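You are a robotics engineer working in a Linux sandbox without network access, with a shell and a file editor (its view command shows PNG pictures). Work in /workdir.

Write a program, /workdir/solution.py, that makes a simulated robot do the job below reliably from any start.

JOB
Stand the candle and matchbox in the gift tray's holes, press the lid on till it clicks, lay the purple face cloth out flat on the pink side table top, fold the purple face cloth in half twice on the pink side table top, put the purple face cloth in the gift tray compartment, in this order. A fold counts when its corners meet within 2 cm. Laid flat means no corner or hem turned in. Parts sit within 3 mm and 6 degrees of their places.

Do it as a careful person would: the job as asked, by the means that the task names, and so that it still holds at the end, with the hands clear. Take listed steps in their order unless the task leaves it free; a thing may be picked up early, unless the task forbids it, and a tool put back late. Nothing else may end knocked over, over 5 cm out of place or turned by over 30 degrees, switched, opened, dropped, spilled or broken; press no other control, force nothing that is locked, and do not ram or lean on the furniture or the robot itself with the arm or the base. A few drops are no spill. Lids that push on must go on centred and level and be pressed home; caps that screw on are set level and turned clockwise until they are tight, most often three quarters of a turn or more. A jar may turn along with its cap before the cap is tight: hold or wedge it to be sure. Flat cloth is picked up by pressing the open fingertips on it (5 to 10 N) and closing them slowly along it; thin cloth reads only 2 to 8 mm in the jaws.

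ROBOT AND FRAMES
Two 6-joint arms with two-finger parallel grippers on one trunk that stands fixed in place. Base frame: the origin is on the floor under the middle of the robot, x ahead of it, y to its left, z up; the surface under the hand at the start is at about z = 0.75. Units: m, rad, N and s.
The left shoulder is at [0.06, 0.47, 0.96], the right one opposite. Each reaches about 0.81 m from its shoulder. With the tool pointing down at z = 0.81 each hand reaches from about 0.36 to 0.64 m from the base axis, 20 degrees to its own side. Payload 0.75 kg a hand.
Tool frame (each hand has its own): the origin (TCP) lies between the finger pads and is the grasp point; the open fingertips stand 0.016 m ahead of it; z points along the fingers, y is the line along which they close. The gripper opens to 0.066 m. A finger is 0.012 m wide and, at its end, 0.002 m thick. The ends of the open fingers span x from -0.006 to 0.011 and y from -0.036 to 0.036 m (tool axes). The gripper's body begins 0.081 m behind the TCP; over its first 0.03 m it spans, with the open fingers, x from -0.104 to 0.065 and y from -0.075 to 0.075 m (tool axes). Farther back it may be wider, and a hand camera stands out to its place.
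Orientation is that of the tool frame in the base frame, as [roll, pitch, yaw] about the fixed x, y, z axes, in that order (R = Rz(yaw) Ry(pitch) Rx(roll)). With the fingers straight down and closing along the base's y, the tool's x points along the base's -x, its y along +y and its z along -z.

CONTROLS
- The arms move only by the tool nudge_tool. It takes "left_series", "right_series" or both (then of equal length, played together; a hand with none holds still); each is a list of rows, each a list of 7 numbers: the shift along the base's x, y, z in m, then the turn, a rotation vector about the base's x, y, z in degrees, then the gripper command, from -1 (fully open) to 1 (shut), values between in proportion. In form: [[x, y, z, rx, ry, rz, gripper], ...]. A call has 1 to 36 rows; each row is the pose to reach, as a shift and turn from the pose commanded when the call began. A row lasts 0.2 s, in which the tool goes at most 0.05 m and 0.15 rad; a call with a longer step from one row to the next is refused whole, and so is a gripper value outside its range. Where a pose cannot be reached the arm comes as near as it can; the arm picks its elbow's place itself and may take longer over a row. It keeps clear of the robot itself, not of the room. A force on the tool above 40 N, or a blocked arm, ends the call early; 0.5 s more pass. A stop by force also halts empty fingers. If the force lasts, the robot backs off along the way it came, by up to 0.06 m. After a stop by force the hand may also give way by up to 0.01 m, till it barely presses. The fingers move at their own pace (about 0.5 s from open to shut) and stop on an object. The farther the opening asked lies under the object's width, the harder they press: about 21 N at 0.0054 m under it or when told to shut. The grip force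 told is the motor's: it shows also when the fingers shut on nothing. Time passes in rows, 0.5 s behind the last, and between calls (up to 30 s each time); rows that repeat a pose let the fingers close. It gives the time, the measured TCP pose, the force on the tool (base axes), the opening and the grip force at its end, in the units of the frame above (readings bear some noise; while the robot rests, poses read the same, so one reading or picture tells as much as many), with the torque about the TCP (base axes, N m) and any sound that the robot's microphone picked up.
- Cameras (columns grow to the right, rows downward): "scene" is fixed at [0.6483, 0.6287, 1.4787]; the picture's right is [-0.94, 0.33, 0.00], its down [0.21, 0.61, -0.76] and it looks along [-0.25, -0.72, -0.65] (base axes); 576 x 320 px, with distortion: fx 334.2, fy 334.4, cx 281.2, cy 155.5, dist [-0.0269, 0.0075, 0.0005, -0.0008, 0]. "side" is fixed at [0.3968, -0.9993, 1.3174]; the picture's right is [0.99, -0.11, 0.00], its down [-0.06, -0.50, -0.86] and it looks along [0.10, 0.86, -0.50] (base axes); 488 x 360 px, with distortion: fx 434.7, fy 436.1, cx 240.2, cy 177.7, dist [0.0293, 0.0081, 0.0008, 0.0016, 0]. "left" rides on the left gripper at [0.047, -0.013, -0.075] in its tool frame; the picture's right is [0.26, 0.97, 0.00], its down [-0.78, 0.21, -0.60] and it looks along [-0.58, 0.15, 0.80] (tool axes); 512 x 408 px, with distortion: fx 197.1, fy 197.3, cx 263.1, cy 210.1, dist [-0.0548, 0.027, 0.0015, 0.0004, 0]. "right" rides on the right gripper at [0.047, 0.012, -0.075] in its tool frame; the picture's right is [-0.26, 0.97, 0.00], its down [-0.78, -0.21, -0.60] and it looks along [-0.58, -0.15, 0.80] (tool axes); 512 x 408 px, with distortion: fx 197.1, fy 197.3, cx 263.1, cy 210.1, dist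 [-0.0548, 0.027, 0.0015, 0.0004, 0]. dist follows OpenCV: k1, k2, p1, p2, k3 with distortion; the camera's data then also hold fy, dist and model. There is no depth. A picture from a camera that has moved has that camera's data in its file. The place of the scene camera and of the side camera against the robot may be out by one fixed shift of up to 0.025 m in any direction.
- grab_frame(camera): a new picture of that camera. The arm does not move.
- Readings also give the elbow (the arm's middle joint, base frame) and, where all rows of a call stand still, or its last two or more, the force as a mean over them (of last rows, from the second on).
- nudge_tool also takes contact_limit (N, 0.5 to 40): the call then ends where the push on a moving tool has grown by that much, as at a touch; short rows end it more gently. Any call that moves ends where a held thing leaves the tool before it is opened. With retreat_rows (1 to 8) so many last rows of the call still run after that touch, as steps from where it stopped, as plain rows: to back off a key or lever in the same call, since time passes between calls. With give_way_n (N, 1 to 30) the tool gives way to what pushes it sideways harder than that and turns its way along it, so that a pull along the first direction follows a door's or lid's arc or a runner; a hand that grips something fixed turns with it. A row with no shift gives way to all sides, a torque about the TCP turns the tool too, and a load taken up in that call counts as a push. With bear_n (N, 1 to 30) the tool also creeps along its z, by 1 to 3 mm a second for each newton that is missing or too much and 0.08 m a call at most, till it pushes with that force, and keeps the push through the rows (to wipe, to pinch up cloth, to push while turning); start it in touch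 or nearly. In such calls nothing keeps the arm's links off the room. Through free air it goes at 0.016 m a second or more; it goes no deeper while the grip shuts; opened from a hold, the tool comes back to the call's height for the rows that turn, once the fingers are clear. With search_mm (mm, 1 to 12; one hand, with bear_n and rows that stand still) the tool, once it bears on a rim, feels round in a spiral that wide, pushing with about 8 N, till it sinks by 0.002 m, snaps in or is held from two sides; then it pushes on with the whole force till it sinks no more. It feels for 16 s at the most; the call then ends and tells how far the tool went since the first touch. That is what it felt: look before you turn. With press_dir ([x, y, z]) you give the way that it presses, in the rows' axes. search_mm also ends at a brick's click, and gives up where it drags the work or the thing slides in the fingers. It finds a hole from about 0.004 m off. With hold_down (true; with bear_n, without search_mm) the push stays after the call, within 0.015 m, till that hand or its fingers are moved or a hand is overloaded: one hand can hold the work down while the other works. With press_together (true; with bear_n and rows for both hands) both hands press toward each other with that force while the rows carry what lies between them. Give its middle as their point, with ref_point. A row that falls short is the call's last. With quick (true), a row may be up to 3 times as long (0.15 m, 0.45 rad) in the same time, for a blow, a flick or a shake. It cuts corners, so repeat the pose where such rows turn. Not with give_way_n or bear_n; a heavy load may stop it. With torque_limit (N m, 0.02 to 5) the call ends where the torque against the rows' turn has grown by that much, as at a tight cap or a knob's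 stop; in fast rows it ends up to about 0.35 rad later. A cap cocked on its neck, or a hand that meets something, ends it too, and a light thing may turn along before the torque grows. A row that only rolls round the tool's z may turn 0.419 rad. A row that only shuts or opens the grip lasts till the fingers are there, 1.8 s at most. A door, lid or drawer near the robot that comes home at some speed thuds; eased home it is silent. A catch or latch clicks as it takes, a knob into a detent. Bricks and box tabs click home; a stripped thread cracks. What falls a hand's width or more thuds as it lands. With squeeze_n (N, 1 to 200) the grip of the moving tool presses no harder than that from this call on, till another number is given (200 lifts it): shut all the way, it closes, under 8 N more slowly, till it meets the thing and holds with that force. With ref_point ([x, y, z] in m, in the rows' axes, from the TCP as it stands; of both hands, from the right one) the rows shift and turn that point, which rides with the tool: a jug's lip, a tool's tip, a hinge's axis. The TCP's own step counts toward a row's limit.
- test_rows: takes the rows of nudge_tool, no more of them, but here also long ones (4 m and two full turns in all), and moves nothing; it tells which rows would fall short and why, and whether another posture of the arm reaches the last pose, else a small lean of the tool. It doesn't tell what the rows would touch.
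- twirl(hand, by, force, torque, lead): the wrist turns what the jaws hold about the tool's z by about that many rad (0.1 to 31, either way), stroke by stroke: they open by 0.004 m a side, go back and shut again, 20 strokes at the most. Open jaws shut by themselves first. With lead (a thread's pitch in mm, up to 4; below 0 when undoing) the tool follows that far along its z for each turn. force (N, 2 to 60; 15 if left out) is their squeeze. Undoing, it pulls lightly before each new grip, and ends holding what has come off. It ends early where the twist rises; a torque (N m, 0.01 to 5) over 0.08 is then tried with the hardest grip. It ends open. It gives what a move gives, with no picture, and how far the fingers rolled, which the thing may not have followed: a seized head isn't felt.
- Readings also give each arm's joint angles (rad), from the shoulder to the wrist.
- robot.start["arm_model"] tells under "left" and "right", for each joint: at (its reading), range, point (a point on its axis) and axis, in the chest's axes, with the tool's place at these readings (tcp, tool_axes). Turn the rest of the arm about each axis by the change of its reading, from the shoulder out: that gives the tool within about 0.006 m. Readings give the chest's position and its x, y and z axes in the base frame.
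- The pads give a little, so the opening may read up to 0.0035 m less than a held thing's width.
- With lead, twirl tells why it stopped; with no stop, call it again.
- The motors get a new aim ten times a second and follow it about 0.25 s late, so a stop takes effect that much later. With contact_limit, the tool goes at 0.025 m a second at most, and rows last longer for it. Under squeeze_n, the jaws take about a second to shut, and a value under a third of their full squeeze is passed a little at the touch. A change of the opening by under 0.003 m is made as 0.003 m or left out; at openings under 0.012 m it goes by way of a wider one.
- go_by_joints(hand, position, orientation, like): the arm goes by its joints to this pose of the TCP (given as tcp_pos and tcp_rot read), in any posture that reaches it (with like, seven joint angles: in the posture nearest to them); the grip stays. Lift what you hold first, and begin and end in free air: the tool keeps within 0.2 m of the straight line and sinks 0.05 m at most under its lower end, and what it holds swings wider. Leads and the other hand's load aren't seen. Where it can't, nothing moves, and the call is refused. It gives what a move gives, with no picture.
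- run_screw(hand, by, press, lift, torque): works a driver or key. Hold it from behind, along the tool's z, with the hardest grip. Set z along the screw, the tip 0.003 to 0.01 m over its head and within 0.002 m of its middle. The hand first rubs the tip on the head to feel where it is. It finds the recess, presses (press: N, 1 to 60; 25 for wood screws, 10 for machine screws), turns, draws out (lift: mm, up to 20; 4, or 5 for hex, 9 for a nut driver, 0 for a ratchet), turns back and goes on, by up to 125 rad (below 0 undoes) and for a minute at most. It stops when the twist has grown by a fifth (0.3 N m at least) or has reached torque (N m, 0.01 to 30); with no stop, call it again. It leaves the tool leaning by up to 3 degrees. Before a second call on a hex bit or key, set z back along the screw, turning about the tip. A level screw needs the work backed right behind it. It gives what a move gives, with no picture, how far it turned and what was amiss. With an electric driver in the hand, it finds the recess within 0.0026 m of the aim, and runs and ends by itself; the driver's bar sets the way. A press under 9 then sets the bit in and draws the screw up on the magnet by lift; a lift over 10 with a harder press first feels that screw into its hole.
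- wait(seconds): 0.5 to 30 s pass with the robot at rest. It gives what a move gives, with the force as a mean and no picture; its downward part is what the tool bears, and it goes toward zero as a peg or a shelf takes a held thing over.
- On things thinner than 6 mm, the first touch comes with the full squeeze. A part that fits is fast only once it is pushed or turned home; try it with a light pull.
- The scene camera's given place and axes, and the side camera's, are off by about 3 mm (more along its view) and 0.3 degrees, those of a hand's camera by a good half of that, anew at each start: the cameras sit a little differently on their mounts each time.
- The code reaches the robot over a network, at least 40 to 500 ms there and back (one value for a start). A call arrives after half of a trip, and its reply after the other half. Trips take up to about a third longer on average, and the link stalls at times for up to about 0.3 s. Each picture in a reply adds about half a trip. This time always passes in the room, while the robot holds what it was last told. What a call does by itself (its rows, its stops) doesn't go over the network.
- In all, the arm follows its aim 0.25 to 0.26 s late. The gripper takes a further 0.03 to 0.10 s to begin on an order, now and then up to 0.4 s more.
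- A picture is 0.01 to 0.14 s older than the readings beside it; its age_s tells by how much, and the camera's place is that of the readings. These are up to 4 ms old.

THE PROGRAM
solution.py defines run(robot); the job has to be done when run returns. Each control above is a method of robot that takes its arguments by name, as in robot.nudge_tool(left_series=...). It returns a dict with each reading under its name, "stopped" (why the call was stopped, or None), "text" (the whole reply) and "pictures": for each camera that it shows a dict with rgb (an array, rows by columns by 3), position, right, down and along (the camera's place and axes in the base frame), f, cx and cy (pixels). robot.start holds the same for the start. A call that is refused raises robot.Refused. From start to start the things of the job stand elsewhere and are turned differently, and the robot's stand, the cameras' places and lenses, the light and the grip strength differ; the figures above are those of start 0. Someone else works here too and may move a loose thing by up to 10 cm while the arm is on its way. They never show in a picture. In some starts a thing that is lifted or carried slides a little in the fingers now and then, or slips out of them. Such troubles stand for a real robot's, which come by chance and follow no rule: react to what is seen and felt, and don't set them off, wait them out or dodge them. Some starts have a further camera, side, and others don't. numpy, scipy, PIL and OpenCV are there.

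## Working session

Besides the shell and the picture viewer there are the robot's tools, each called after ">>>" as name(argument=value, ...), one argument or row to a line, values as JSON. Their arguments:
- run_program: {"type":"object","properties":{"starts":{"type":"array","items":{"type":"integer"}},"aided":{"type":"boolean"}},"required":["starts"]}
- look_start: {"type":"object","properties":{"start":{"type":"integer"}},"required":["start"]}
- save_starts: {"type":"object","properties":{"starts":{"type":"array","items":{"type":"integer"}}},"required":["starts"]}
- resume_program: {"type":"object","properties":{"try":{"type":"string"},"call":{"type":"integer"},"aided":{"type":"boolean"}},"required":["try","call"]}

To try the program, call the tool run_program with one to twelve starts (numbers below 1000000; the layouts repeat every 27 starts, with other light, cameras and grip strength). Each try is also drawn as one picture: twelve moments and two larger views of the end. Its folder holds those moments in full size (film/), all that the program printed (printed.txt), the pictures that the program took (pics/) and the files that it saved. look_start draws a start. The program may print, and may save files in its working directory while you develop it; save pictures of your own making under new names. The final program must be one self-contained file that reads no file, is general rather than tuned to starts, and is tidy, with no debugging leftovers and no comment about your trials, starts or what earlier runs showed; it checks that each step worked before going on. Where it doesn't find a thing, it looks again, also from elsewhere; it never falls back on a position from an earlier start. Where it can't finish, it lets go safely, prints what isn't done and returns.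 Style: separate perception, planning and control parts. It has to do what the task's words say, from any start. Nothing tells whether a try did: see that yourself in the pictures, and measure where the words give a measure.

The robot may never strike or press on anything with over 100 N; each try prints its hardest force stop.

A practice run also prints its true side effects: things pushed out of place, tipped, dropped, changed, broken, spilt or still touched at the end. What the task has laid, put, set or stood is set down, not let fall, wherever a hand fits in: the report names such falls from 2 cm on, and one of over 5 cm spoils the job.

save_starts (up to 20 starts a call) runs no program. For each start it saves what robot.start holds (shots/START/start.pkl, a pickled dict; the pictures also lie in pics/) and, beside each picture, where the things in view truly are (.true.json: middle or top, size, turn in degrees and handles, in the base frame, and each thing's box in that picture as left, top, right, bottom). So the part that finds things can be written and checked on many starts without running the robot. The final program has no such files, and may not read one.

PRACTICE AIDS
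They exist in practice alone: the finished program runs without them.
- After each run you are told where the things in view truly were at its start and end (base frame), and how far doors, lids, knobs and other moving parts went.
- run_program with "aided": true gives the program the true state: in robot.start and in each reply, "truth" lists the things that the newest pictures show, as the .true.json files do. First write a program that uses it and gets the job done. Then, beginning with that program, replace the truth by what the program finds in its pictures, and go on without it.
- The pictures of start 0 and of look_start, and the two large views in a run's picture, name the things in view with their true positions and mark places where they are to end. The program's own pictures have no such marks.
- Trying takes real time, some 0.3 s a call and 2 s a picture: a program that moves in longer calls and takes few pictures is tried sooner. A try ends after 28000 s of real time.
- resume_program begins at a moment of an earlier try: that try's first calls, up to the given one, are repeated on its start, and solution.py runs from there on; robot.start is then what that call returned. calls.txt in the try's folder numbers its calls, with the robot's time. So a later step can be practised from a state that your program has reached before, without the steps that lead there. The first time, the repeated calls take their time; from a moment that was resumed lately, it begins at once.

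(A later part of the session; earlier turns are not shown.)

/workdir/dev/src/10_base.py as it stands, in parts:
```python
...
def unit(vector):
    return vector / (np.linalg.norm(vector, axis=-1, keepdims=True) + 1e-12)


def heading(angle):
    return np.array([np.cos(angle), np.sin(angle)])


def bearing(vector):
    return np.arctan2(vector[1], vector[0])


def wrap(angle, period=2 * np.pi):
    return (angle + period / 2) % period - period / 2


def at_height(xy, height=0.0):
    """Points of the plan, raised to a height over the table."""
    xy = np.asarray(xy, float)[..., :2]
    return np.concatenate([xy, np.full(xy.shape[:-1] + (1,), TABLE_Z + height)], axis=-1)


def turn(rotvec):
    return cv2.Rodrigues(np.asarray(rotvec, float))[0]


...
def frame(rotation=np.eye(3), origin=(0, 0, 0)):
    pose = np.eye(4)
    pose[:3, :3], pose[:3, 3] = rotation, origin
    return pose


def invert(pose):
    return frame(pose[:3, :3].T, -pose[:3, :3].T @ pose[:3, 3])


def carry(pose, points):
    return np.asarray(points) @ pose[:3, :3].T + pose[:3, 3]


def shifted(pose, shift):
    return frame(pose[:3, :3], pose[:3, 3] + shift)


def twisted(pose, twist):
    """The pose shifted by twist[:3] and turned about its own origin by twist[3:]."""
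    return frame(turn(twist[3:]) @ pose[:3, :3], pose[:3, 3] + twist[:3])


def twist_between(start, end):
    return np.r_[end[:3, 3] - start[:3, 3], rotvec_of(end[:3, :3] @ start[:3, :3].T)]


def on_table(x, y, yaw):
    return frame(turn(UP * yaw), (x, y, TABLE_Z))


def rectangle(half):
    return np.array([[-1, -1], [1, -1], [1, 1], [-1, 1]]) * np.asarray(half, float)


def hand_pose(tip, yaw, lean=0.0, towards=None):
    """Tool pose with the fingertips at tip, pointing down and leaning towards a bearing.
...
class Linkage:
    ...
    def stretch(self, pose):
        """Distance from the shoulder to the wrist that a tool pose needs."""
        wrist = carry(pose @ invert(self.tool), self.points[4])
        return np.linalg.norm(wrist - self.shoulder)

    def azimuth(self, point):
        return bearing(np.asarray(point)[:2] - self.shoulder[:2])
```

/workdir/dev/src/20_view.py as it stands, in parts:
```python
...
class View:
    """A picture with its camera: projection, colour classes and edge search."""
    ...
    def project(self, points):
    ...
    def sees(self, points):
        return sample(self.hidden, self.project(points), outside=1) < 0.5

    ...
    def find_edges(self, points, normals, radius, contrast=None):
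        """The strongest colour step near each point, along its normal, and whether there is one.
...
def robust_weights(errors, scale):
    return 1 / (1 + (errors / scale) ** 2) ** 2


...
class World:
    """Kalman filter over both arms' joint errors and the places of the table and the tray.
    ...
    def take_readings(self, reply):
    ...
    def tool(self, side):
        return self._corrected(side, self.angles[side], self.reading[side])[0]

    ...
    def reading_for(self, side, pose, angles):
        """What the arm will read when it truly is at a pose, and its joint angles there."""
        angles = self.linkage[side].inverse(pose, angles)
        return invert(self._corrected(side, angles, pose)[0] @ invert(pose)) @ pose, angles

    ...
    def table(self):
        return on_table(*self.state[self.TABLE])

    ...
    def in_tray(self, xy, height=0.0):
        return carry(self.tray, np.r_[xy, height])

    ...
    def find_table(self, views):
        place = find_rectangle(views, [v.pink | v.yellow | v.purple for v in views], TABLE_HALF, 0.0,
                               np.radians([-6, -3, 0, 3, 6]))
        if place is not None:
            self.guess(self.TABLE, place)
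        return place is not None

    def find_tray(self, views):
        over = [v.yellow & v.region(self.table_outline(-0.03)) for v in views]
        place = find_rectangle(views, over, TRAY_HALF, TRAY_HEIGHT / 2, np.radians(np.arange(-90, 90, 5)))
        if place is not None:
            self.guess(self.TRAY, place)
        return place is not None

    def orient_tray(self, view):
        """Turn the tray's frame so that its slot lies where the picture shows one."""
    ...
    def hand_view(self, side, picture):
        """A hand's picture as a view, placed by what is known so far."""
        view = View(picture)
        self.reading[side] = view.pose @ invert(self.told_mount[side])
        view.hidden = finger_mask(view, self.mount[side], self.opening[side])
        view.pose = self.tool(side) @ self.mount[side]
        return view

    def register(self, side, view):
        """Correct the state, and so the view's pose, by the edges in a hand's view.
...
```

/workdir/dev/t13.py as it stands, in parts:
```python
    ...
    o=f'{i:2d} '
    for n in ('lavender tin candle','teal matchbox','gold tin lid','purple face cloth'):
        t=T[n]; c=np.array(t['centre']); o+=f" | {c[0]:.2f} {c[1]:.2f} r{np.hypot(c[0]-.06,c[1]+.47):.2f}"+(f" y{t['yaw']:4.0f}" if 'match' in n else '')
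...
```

```bash
cd /workdir; cat > dev/src/30_control.py <<'EOF'
# ======================================================================================
# Control
# ======================================================================================

class Hands:
    """Moves the arms to corrected poses, takes pictures and keeps the world up to date."""

    LONGEST = 0.59

    def __init__(self, robot, world):
        self.robot, self.world, self.reply = robot, world, robot.start
        self.gap = {side: FULL_OPENING for side in SIDES}

    def posture(self, side, tip, yaw=None, lean=0.0, towards=None):
        """A hand pose that leans no more than the arm's reach makes necessary."""
        linkage = self.world.linkage[side]
        yaw = linkage.azimuth(tip) if yaw is None else yaw
        for lean in np.arange(lean, max(lean, 0.9) + 0.01, 0.02):
            pose = hand_pose(tip, yaw, lean, towards)
            if self.reaches(side, pose):
                break
        return pose

    def reaches(self, side, pose):
        return self.world.linkage[side].stretch(pose) < self.LONGEST

    def _nudge(self, series, **options):
        self.reply = self.robot.nudge_tool(**{side + "_series": rows for side, rows in series.items()}, **options)
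        self.world.take_readings(self.reply)
        return self.reply

    def _row(self, side, twist=np.zeros(6)):
        grip = np.clip(1 - 2 * self.gap[side] / FULL_OPENING, -1, 1)
        return [float(value) for value in np.r_[twist[:3], np.degrees(twist[3:]), grip]]

    def follow(self, paths, pace=0.04, **options):
        """Take the hands together through their lists of poses. Tells whether nothing stopped them."""
        marks = {}
        for side, poses in paths.items():
            angles, marks[side] = self.world.angles[side], [self.world.reading[side]]
            for pose in poses:
                reading, angles = self.world.reading_for(side, pose, angles)
                marks[side].append(reading)
        steps = []
        for legs in zip(*(zip(poses, poses[1:]) for poses in marks.values())):
            twists = np.array([twist_between(*leg) for leg in legs])
            shift, angle = np.linalg.norm(twists.reshape(-1, 2, 3), axis=2).max(axis=0)
            count = int(max(shift / pace, angle / 0.13)) + 1
            steps += [[twisted(leg[0], twist * (k + 1) / count) for leg, twist in zip(legs, twists)]
                      for k in range(count)]
        bases = [poses[0] for poses in marks.values()]
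        while steps:
            twists = np.array([[twist_between(*pair) for pair in zip(bases, step)] for step in steps[:36]])
            twists = twists[np.maximum.accumulate(np.linalg.norm(twists[..., 3:], axis=2).max(axis=1)) < 2.9]
            series = {side: [self._row(side, twist) for twist in twists[:, k]] for k, side in enumerate(marks)}
            if self._nudge(series, **options)["stopped"]:
                return False
            bases, steps = steps[len(twists) - 1], steps[len(twists):]
        return True

    def miss(self, side, pose):
        """How far the hand is from a pose, with a turn counted as the shift it makes 4 cm away."""
        twist = twist_between(self.world.tool(side), pose)
        return np.hypot(np.linalg.norm(twist[:3]), 0.04 * np.linalg.norm(twist[3:]))

    def settle(self, goals, within=0.0015, tries=3):
        """Move to poses, and correct for what the soft joints fall short."""
        for _ in range(tries):
            paths = {side: [pose] for side, pose in goals.items() if self.miss(side, pose) > within}
            if not paths or not self.follow(paths, 0.02):
                break

    def route(self, side, goal, height):
        """Poses that lead up to a height over the table, across, and down to a goal."""
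        linkage, now = self.world.linkage[side], self.world.tool(side)
        ends = [shifted(pose, UP * max(0, TABLE_Z + height - carry(pose, FINGERTIP)[2])) for pose in (now, goal)]
        tips = [carry(pose, FINGERTIP) for pose in ends]
        yaws = [bearing([pose[1, 1], -pose[0, 1]]) for pose in ends]
        rolls = [wrap(yaw - linkage.azimuth(tip)) for yaw, tip in zip(yaws, tips)]
        middle = np.mean(tips, axis=0)
        halfway = frame(turn(UP * (np.mean(rolls) - rolls[0] + linkage.azimuth(middle) - linkage.azimuth(tips[0])))
                        @ now[:3, :3], np.mean(ends, axis=0)[:3, 3])
        way = ends[:1] + [halfway] * int(abs(rolls[1] - rolls[0]) > 2) + ends[1:]
        return [self._within_reach(side, pose) for pose in way] + [goal]

    def _within_reach(self, side, pose):
        linkage = self.world.linkage[side]
        excess = max(0, linkage.stretch(pose) - self.LONGEST - 0.005)
        return shifted(pose, -1.1 * excess * np.r_[heading(linkage.azimuth(pose[:3, 3])), 0])

    def travel(self, goals, height=0.11, pace=0.045):
        routes = {side: self.route(side, goal, height) for side, goal in goals.items()}
        longest = max(map(len, routes.values()))
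        return self.follow({side: way[:1] * (longest - len(way)) + way for side, way in routes.items()}, pace)

    def grip(self, sides, gap, rows=1, **options):
        """Bring the jaws to a gap, in as many equal steps as rows."""
        series, start = {side: [] for side in sides}, dict(self.gap)
        for share in np.linspace(0, 1, rows + 1)[1:]:
            for side in sides:
                self.gap[side] = start[side] + share * (gap - start[side])
                series[side].append(self._row(side))
        return self._nudge(series, **options)

    def press(self, side, force, seconds=1.0, **options):
        """Creep straight down and bear on what is there."""
        rows = [self._row(side)] * int(np.ceil(seconds / 0.2))
        return self._nudge({side: rows}, bear_n=force, press_dir=[0, 0, -1], **options)

    def viewpoint(self, side, target, distance, yaw=None):
        """A hand pose whose camera has a point in the clear part of its picture."""
        mount = self.world.mount[side]
        spot = carry(mount, distance * unit(np.array([0.0, -0.55, 1.0])))
        yaw = self.world.linkage[side].azimuth(target) if yaw is None else yaw
        for lean in np.arange(0, 1.0, 0.04):
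            rotation = hand_pose(target, yaw, lean)[:3, :3]
            pose = frame(rotation, target - rotation @ spot)
            if self.reaches(side, pose):
                break
        return pose

    def picture(self, camera):
        return self.robot.grab_frame(camera=camera)["pictures"][camera]

    def look(self, side):
        """Take a picture with a hand's camera and calibrate the arm by it."""
        view = self.world.hand_view(side, self.picture(side))
        self.world.register(side, view)
        return view

    def look_at(self, side, target, distance, yaw=None):
        self.travel({side: self.viewpoint(side, target, distance, yaw)})
        return self.look(side)

EOF
cat > dev/src/22_parts.py <<'EOF'
class Solid:
    """The shape of a rigid part, about its middle, and the colours that it shows."""

    def __init__(self, name, size, is_round):
        self.name, self.size, self.is_round = name, np.array(size), is_round
        half = self.size / 2
        plan = half[0] * heading(np.linspace(0, 2 * np.pi, 72, endpoint=False)).T if is_round else rectangle(half[:2])
        self.corners = np.concatenate([np.c_[plan, np.full(len(plan), z)] for z in (-half[2], half[2])])

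    def hull(self, view, pose):
        """The corners that make up the silhouette, in their order."""
        corners = carry(pose, self.corners)
        return corners[cv2.convexHull(view.project(corners).astype(np.float32), returnPoints=False)[:, 0]]

    def silhouette(self, view, pose):
        mask = np.zeros(view.hidden.shape, np.uint8)
        outline = np.round(16 * view.project(self.hull(view, pose))).astype(np.int32)
        return cv2.fillConvexPoly(mask, outline, 1, shift=4) > 0

    def lowest(self, pose):
        return carry(pose, self.corners)[:, 2].min()

    def resting(self, xy, rotation, height=0.0):
        """The pose in which the part, so turned, rests at a height over the table."""
        return frame(rotation, at_height(xy, height - self.lowest(frame(rotation))))


CANDLE = Solid("candle", (0.056, 0.056, 0.052), True)
MATCHBOX = Solid("matchbox", (0.053, 0.015, 0.037), False)
LID = Solid("lid", (0.058, 0.058, 0.016), True)


def fit_outline(view, solid, pose, spread, radii=(6, 3, 2)):
    """Move a solid's silhouette onto the edges in a view; spread says how far its twist may go.

    Returns the pose and the share of the visible outline that lies on an edge.
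    """
    start, prior, share = pose, np.diag(1 / np.square(spread)), 0.0
    for radius in radii:
        hull = solid.hull(view, pose)
        runs = np.roll(hull, -1, axis=0) - hull
        counts = np.maximum(1, np.linalg.norm(runs, axis=1) // 0.002).astype(int)
        points = np.concatenate([a + run * ((np.arange(n) + 0.5) / n)[:, None] for a, run, n in zip(hull, runs, counts)])
        tangents = unit(np.repeat(runs, counts, axis=0))
        seen = view.sees(points)
        points, tangents = points[seen], tangents[seen]
        if len(points) < 10:
            return pose, 0.0
        normals = view.normals(points, tangents, unit(points - pose[:3, 3]))
        pixels, found = view.find_edges(points, normals, radius)
        local = carry(invert(pose), points)
        for _ in range(3):
            points = carry(pose, local)
            errors = np.sum((view.project(points) - pixels) * normals, axis=1)
            slopes = view.slopes(points, normals)
            jacobian = np.c_[slopes, np.cross(points - pose[:3, 3], slopes)]
            weighted = jacobian.T * found * robust_weights(errors, 0.7 * radius) / 1.5 ** 2
            pull = weighted @ errors + prior @ twist_between(start, pose)
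            pose = twisted(pose, -np.linalg.solve(weighted @ jacobian + prior, pull))
        share = np.mean(found & (np.abs(errors) < 1.2))
    return pose, share

EOF
cat > dev/harness.py <<'EOF'


# ============================ development harness (never in the final file) ============================
import os as _os, pickle as _pk, sys as _sys, time as _tm, traceback as _tb
_TRUTH = {}
_LOGF = None
def note(*a):
    print(*a, file=_LOGF, flush=True)
def truth(word):
    return next((t for n, t in _TRUTH.items() if word in n and 'compartment' not in n), None)
def true_pose(word):
    t = truth(word)
    return frame(turn(UP * np.radians(t['yaw'])), t['centre'])
class _Spy:
    def __init__(s, robot):
        s._r, s.log, s.Refused, s.start, s.n = robot, [], robot.Refused, robot.start, 0
        s._keep('start', {}, robot.start)
    def _keep(s, name, kw, r):
        for t in r.get('truth', []) or []: _TRUTH[t['name']] = t
        r = dict(r)
        r['pictures'] = {c: dict(p, rgb=cv2.imencode('.png', np.ascontiguousarray(p['rgb']))[1]) for c, p in r.get('pictures', {}).items()}
        s.log.append((name, kw, r))
    def __getattr__(s, name):
        f = getattr(s._r, name)
        def call(**kw):
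            r = f(**kw); s.n += 1
            s._keep(name, kw, r)
            if name == 'nudge_tool':
                o = {k: v for k, v in kw.items() if 'series' not in k}
                d = ' | '.join(f"{h[0]} n{len(kw[h+'_series'])} {np.round(np.array(kw[h+'_series'][-1][:3])*1e3,1)} g{kw[h+'_series'][-1][6]:.2f} -> {r[h+'_tcp_pos']} F{r[h+'_wrist_force']} w{r[h+'_width']} {r[h+'_finger_force']}" for h in SIDES if h + '_series' in kw)
                extra = [l for l in r['text'].split('\n') if not l.startswith(('left_', 'right_', 'chest', 't:'))]
                note(f"  #{s.n} t{r['t']}", d, o or '', 'STOP ' + r['stopped'] if r['stopped'] else '', ' '.join(extra)[:400])
            else: note(f"  #{s.n} {name}", kw)
            return r
        return call
_main = run
def run(robot):
    global _LOGF
    _LOGF = open('trace.txt', 'w'); np.set_printoptions(precision=4, suppress=True, linewidth=200)
    spy = _Spy(robot); t0 = _tm.time()
    try:
        _main(spy)
    except Exception:
        note(_tb.format_exc()); print(_tb.format_exc()[-600:])
    finally:
        _pk.dump(spy.log, open('log.pkl', 'wb')); print('calls', spy.n, 'real', round(_tm.time() - t0))
EOF
cat > dev/build.py <<'EOF'
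"""build.py [experiment files...] [--final]: writes solution.py"""
import sys,glob
args=[a for a in sys.argv[1:] if not a.startswith('--')]
parts=[open(f).read().rstrip('\n')+'\n' for f in sorted(glob.glob('/workdir/dev/src/*.py'))]
text='\n\n'.join(parts)
if '--final' not in sys.argv:
    text+=''.join('\n\n'+open(a).read() for a in args)+open('/workdir/dev/harness.py').read()
compile(text,'solution.py','exec')
open('/workdir/solution.py','w').write(text); print(len(text.split('\n')),'lines')
EOF
cat > dev/e2.py <<'EOF'
def run(robot):
    w = World(robot.start); hands = Hands(robot, w); s = robot.start
    views = [View(s['pictures']['scene'])] + [w.hand_view(h, s['pictures'][h]) for h in SIDES]
    w.find_table(views); w.find_tray(views)
    w.register('right', views[2]); w.register('left', views[1])
    hands.travel({'left': hands.viewpoint('left', w.in_tray([0, 0.12]), 0.33), 'right': hands.viewpoint('right', w.in_tray([0.0, -0.2]), 0.4)})
    hands.look('left'); v = hands.look('right'); note('orient', w.orient_tray(v), w.state[30:])
    hands.travel({'left': hands.posture('left', np.array([0.38, 0.33, 0.98])), 'right': hands.viewpoint('right', w.in_tray([0.17, -0.02]), 0.4)})
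    hands.look('right'); note(w.state[30:], truth('tray'))
    H = 'right'
    for solid, word, depth, place in ((CANDLE, 'candle', 0.024, ROUND_HOLE), (MATCHBOX, 'matchbox', 0.012, SLOT), (LID, 'lid', 0.010, ROUND_HOLE)):
        note('=====', word)
        pose = w.tray @ invert(on_table(*truth('tray')['centre'][:2], 0)) @ true_pose(word)
        az = w.linkage[H].azimuth(pose[:3, 3])
        def grasp(pose):
            yaw = az if solid.is_round else az + wrap(bearing(pose[:, 0]) - az, np.pi)
            return hands.posture(H, at_height(pose[:3, 3], solid.size[2] - depth), yaw, towards=az)
        hands.gap[H] = FULL_OPENING if solid.is_round else 0.035
        for back in (0.10, depth + 0.012):
            g = grasp(pose)
            hands.travel({H: shifted(g, -back * g[:3, 2])}, 0.06 if back < 0.1 else 0.11); v = hands.look(H)
            p2, share = fit_outline(v, solid, pose, [0.01, 0.01, 1e-4, 1e-4, 1e-4, 1e-4 if solid.is_round else 0.2], (10, 6, 3, 2))
            note('fit', back, twist_between(pose, p2) * 1e3, share, 'match', v.tray_match); pose = p2
        g = grasp(pose)
        hands.settle({H: shifted(g, -(depth + 0.006) * g[:3, 2])})
        hands.settle({H: g}, 0.001); note('miss', twist_between(w.tool(H), g) * 1e3)
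        hands.grip([H], 0, 2); v = hands.look(H)
        p2, share = fit_outline(v, solid, pose, [0.005, 0.005, 1e-3, 0.01, 0.01, 1e-4 if solid.is_round else 0.2])
        note('gripped', twist_between(pose, p2) * 1e3, share); held = invert(w.tool(H)) @ p2
        hands.follow({H: [shifted(w.tool(H), UP * 0.045)]}, 0.02); v = hands.look(H)
        free = [0.004, 0.004, 0.004, 0.1, 0.1, 1e-4 if solid.is_round else 0.1]
        p2, share = fit_outline(v, solid, w.tool(H) @ held, free)
        note('lifted', twist_between(w.tool(H) @ held, p2) * 1e3, share)
        base = 0.057 - 0.008 if solid is LID else TRAY_FLOOR
        rim = 0.057 if solid is LID else TRAY_HEIGHT
        yaw_now = bearing([w.tool(H)[1, 1], -w.tool(H)[0, 1]])
        want = w.linkage[H].azimuth(w.in_tray(place)) if solid.is_round else w.state[35] - np.pi / 2
        rot = turn(UP * (want - yaw_now)) @ pose[:3, :3]
        if not solid.is_round: rot = turn(UP * (w.state[35] + np.pi / 2 + np.pi * round((bearing(rot[:, 0]) - w.state[35] - np.pi / 2) / np.pi)))
        goal = lambda h: solid.resting(w.in_tray(place), rot, h) @ invert(held)
        hands.travel({H: goal(rim + 0.02)}, 0.09, 0.03)
        for h in (0.012, 0.004):
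            hands.settle({H: goal(rim + h)}, 0.001); v = hands.look(H)
            p2, share = fit_outline(v, solid, w.tool(H) @ held, free)
            note('over', h, twist_between(w.tool(H) @ held, p2) * 1e3, share, 'miss', twist_between(w.tool(H), goal(rim + h)) * 1e3, v.tray_match)
        hands.settle({H: goal(rim + 0.002)}, 0.0007, 4); note('miss', twist_between(w.tool(H), goal(rim + 0.002)) * 1e3)
        for k in range(2):
            hands.press(H, 6, 2.0); note('down', twist_between(w.tool(H), goal(base)) * 1e3, truth(word))
        hands.look(H)
        if solid is LID:
            hands.press(H, 25, 2.0); note('down', twist_between(w.tool(H), goal(base)) * 1e3, truth(word))
        elif twist_between(w.tool(H), goal(base))[2] < -0.005:
            hands.press(H, 10, 2.0, search_mm=4); note('search', twist_between(w.tool(H), goal(base)) * 1e3, truth(word))
        hands.grip([H], FULL_OPENING if solid.is_round else 0.03, 2)
        t = w.tool(H); hands.follow({H: [shifted(t, -0.06 * t[:3, 2])]}, 0.02); hands.look(H); note(truth(word))
EOF
python3 dev/build.py dev/e2.py
```

```text
856 lines
```

>>> run_program(
  starts=[1,8,22],
  aided=true,
)

```text
start 1: the program ran to its end; ended at 147 s after 98 calls; force stops 0; side effects: none; picture: runs/005_start1/film.png
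truly, at the start (base frame, m): lavender tin candle middle [0.589, -0.046, 0.776], turned 149.0 degrees; teal matchbox middle [0.445, -0.405, 0.768], turned -145.0 degrees; gold tin lid middle [0.367, -0.4, 0.758], turned 74.0 degrees; purple face cloth middle [0.598, -0.505, 0.77], its own corners [[0.608, -0.43, 0.754], [0.541, -0.504, 0.753], [0.6, -0.647, 0.753], [0.687, -0.429, 0.754]], 34% lying open; pink side table top top [0.533, -0.058, 0.75], turned -90.0 degrees; gift tray compartment top [0.412, -0.141, 0.755], turned -90.0 degrees; pink glass bead middle [0.444, 0.567, 0.757], turned -50.0 degrees; curled wax shaving middle [0.415, 0.586, 0.751], turned 45.0 degrees; curled wax shaving middle [0.405, 0.567, 0.751], turned 0.0 degrees; curled wax shaving middle [0.421, 0.58, 0.751], turned 47.0 degrees; curled wax shaving middle [0.419, 0.566, 0.751], turned 38.0 degrees; curled wax shaving middle [0.413, 0.597, 0.751], turned 50.0 degrees; curled wax shaving middle [0.388, 0.568, 0.751], turned 105.0 degrees; curled wax shaving middle [0.377, 0.579, 0.751], turned -2.0 degrees; curled wax shaving middle [0.379, 0.568, 0.751], turned 81.0 degrees; green resin bow middle [0.444, 0.593, 0.752], turned -110.0 degrees
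truly, at the end (base frame, m): lavender tin candle middle [0.459, -0.278, 0.781], turned 135.0 degrees; teal matchbox middle [0.361, -0.275, 0.773], turned 89.0 degrees; gold tin lid middle [0.459, -0.278, 0.802], turned 88.0 degrees; purple face cloth middle [0.598, -0.505, 0.77], its own corners [[0.608, -0.43, 0.754], [0.541, -0.504, 0.753], [0.6, -0.647, 0.753], [0.687, -0.429, 0.754]], 34% lying open; pink side table top top [0.533, -0.058, 0.75], turned -90.0 degrees; gift tray compartment top [0.42, -0.139, 0.755], turned -91.0 degrees; wooden gift tray middle [0.419, -0.178, 0.762], turned -91.0 degrees; small film bag middle [0.493, 0.506, 0.752]; snow globe middle [0.669, 0.475, 0.894], turned -90.0 degrees; clear craft case lid middle [0.681, 0.341, 0.82], turned to -0.0 degrees (shut 0.0, open 170.0); pink bauble middle [0.655, 0.28, 0.785], turned -90.0 degrees; boxed eraser middle [0.656, 0.356, 0.782], turned -94.0 degrees; clear craft case middle [0.694, 0.341, 0.82], turned -90.0 degrees; upper organiser drawer middle [0.666, 0.477, 0.816], slid to 0.0 (shut 0.0, open 0.062); bright pink case lid middle [0.718, 0.296, 0.847], turned to 0.0 degrees (shut 0.0, open 170.0); steel tweezers middle [0.318, 0.592, 0.754], turned 1.0 degrees
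truly, parts that move: clear craft case lid turns from 0 (shut) to 170 (open) degrees: -0 at the start, -0 to -0 on the way, -0 at the end; bright pink case lid turns from 0 (shut) to 170 (open) degrees: 0 at the start, 0 to 0 on the way, 0 at the end; upper organiser drawer slides from 0 (shut) to 62 (open) mm: 0 at the start, 0 to 0 on the way, 0 at the end; pale pink case lid turns from 0 (shut) to 170 (open) degrees: 0 at the start, 0 to 0 on the way, 0 at the end
calls 98 real 115

start 8: the program ran to its end; ended at 109 s after 93 calls; force stops 0; side effects: gift candle is still touched; picture: runs/005_start8/film.png
truly, at the start (base frame, m): lavender tin candle middle [0.396, -0.38, 0.776], turned -14.0 degrees; teal matchbox middle [0.302, -0.418, 0.768], turned 175.0 degrees; gold tin lid middle [0.561, -0.233, 0.758], turned -83.0 degrees; purple face cloth middle [0.542, -0.493, 0.773], its own corners [[0.547, -0.416, 0.753], [0.497, -0.501, 0.753], [0.57, -0.63, 0.753], [0.622, -0.419, 0.755]], 32% lying open; pink side table top top [0.483, -0.058, 0.75], turned -90.0 degrees; gift tray compartment top [0.362, -0.141, 0.755], turned -90.0 degrees; wooden gift tray middle [0.362, -0.18, 0.762], turned -90.0 degrees; toy frog middle [0.652, 0.053, 0.814], turned -104.0 degrees; toy mouse middle [0.658, 0.104, 0.803], turned -104.0 degrees; toy duck middle [0.66, 0.138, 0.792], turned -98.0 degrees; toy owl middle [0.712, 0.051, 0.846], turned -104.0 degrees; toy crab middle [0.648, 0.176, 0.797], turned -98.0 degrees; toy pig middle [0.711, 0.099, 0.847], turned -104.0 degrees; clear display stand middle [0.684, 0.126, 0.783], turned -90.0 degrees; toy lamb middle [0.648, 0.212, 0.796], turned -98.0 degrees; toy chick middle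 [0.712, 0.148, 0.847], turned -104.0 degrees
truly, at the end (base frame, m): lavender tin candle middle [0.394, -0.282, 0.814], turned 4.0 degrees; teal matchbox middle [0.297, -0.28, 0.782], turned 88.0 degrees; gold tin lid middle [0.643, -0.215, 0.758], turned -82.0 degrees; purple face cloth middle [0.542, -0.493, 0.773], its own corners [[0.547, -0.416, 0.753], [0.497, -0.501, 0.753], [0.57, -0.63, 0.753], [0.622, -0.419, 0.755]], 32% lying open; pink side table top top [0.483, -0.058, 0.75], turned -90.0 degrees; gift tray compartment top [0.357, -0.142, 0.755], turned -92.0 degrees; wooden gift tray middle [0.356, -0.18, 0.762], turned -92.0 degrees; snow globe middle [0.619, 0.475, 0.894], turned -90.0 degrees; clear craft case lid middle [0.631, 0.341, 0.82], turned to -0.0 degrees (shut 0.0, open 170.0); small film bag middle [0.443, 0.506, 0.752]; boxed eraser middle [0.606, 0.356, 0.782], turned -94.0 degrees; pink bauble middle [0.605, 0.28, 0.785], turned -90.0 degrees; clear craft case middle [0.644, 0.341, 0.82], turned -90.0 degrees; bright pink case lid middle [0.668, 0.296, 0.847], turned to 0.0 degrees (shut 0.0, open 170.0); pale pink case lid middle [0.668, 0.382, 0.842], turned to 0.0 degrees (shut 0.0, open 170.0); upper organiser drawer middle [0.616, 0.477, 0.816], slid to 0.0 (shut 0.0, open 0.062)
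truly, parts that move: clear craft case lid turns from 0 (shut) to 170 (open) degrees: -0 at the start, -0 to -0 on the way, -0 at the end; bright pink case lid turns from 0 (shut) to 170 (open) degrees: 0 at the start, 0 to 0 on the way, 0 at the end; pale pink case lid turns from 0 (shut) to 170 (open) degrees: 0 at the start, 0 to 0 on the way, 0 at the end; upper organiser drawer slides from 0 (shut) to 62 (open) mm: 0 at the start, 0 to 0 on the way, 0 at the end
calls 93 real 83

start 22: the program ran to its end; ended at 159 s after 104 calls; force stops 1, the hardest at 41 N; side effects: none; picture: runs/005_start22/film.png
truly, at the start (base frame, m): lavender tin candle middle [0.574, -0.143, 0.776], turned -25.0 degrees; teal matchbox middle [0.619, -0.243, 0.768], turned 100.0 degrees; gold tin lid middle [0.396, -0.371, 0.758], turned -178.0 degrees; purple face cloth middle [0.537, -0.473, 0.771], its own corners [[0.537, -0.395, 0.753], [0.484, -0.482, 0.753], [0.572, -0.611, 0.753], [0.607, -0.388, 0.754]], 33% lying open; pink side table top top [0.533, -0.058, 0.75], turned -90.0 degrees; gift tray compartment top [0.412, -0.141, 0.755], turned -90.0 degrees; wooden gift tray middle [0.412, -0.18, 0.762], turned -90.0 degrees; toy frog middle [0.702, 0.053, 0.814], turned -104.0 degrees; toy mouse middle [0.708, 0.104, 0.803], turned -104.0 degrees; toy crab middle [0.698, 0.176, 0.797], turned -98.0 degrees; toy duck middle [0.71, 0.138, 0.792], turned -98.0 degrees; toy owl middle [0.762, 0.051, 0.846], turned -104.0 degrees
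truly, at the end (base frame, m): lavender tin candle middle [0.443, -0.243, 0.8], turned -29.0 degrees; teal matchbox middle [0.344, -0.26, 0.781], turned -78.0 degrees; gold tin lid middle [0.465, -0.275, 0.785], turned -142.0 degrees; purple face cloth middle [0.537, -0.473, 0.771], its own corners [[0.537, -0.395, 0.753], [0.484, -0.482, 0.753], [0.572, -0.611, 0.753], [0.607, -0.388, 0.754]], 33% lying open; pink side table top top [0.533, -0.058, 0.75], turned -90.0 degrees; gift tray compartment top [0.416, -0.127, 0.755], turned -90.0 degrees; wooden gift tray middle [0.416, -0.166, 0.762], turned -90.0 degrees; small film bag middle [0.494, 0.506, 0.752]; snow globe middle [0.67, 0.475, 0.894], turned -90.0 degrees; clear craft case lid middle [0.681, 0.341, 0.82], turned to -0.0 degrees (shut 0.0, open 170.0); pink bauble middle [0.655, 0.28, 0.785], turned -90.0 degrees; boxed eraser middle [0.656, 0.356, 0.782], turned -94.0 degrees; clear craft case middle [0.694, 0.341, 0.82], turned -90.0 degrees; bright pink case lid middle [0.718, 0.296, 0.847], turned to 0.0 degrees (shut 0.0, open 170.0); upper organiser drawer middle [0.666, 0.477, 0.816], slid to 0.0 (shut 0.0, open 0.062); pale pink case lid middle [0.718, 0.382, 0.842], turned to 0.0 degrees (shut 0.0, open 170.0)
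truly, parts that move: clear craft case lid turns from 0 (shut) to 170 (open) degrees: -0 at the start, -0 to -0 on the way, -0 at the end; bright pink case lid turns from 0 (shut) to 170 (open) degrees: 0 at the start, 0 to 0 on the way, 0 at the end; upper organiser drawer slides from 0 (shut) to 62 (open) mm: 0 at the start, 0 to 0 on the way, 0 at the end; pale pink case lid turns from 0 (shut) to 170 (open) degrees: 0 at the start, 0 to 0 on the way, 0 at the end
calls 104 real 130
```

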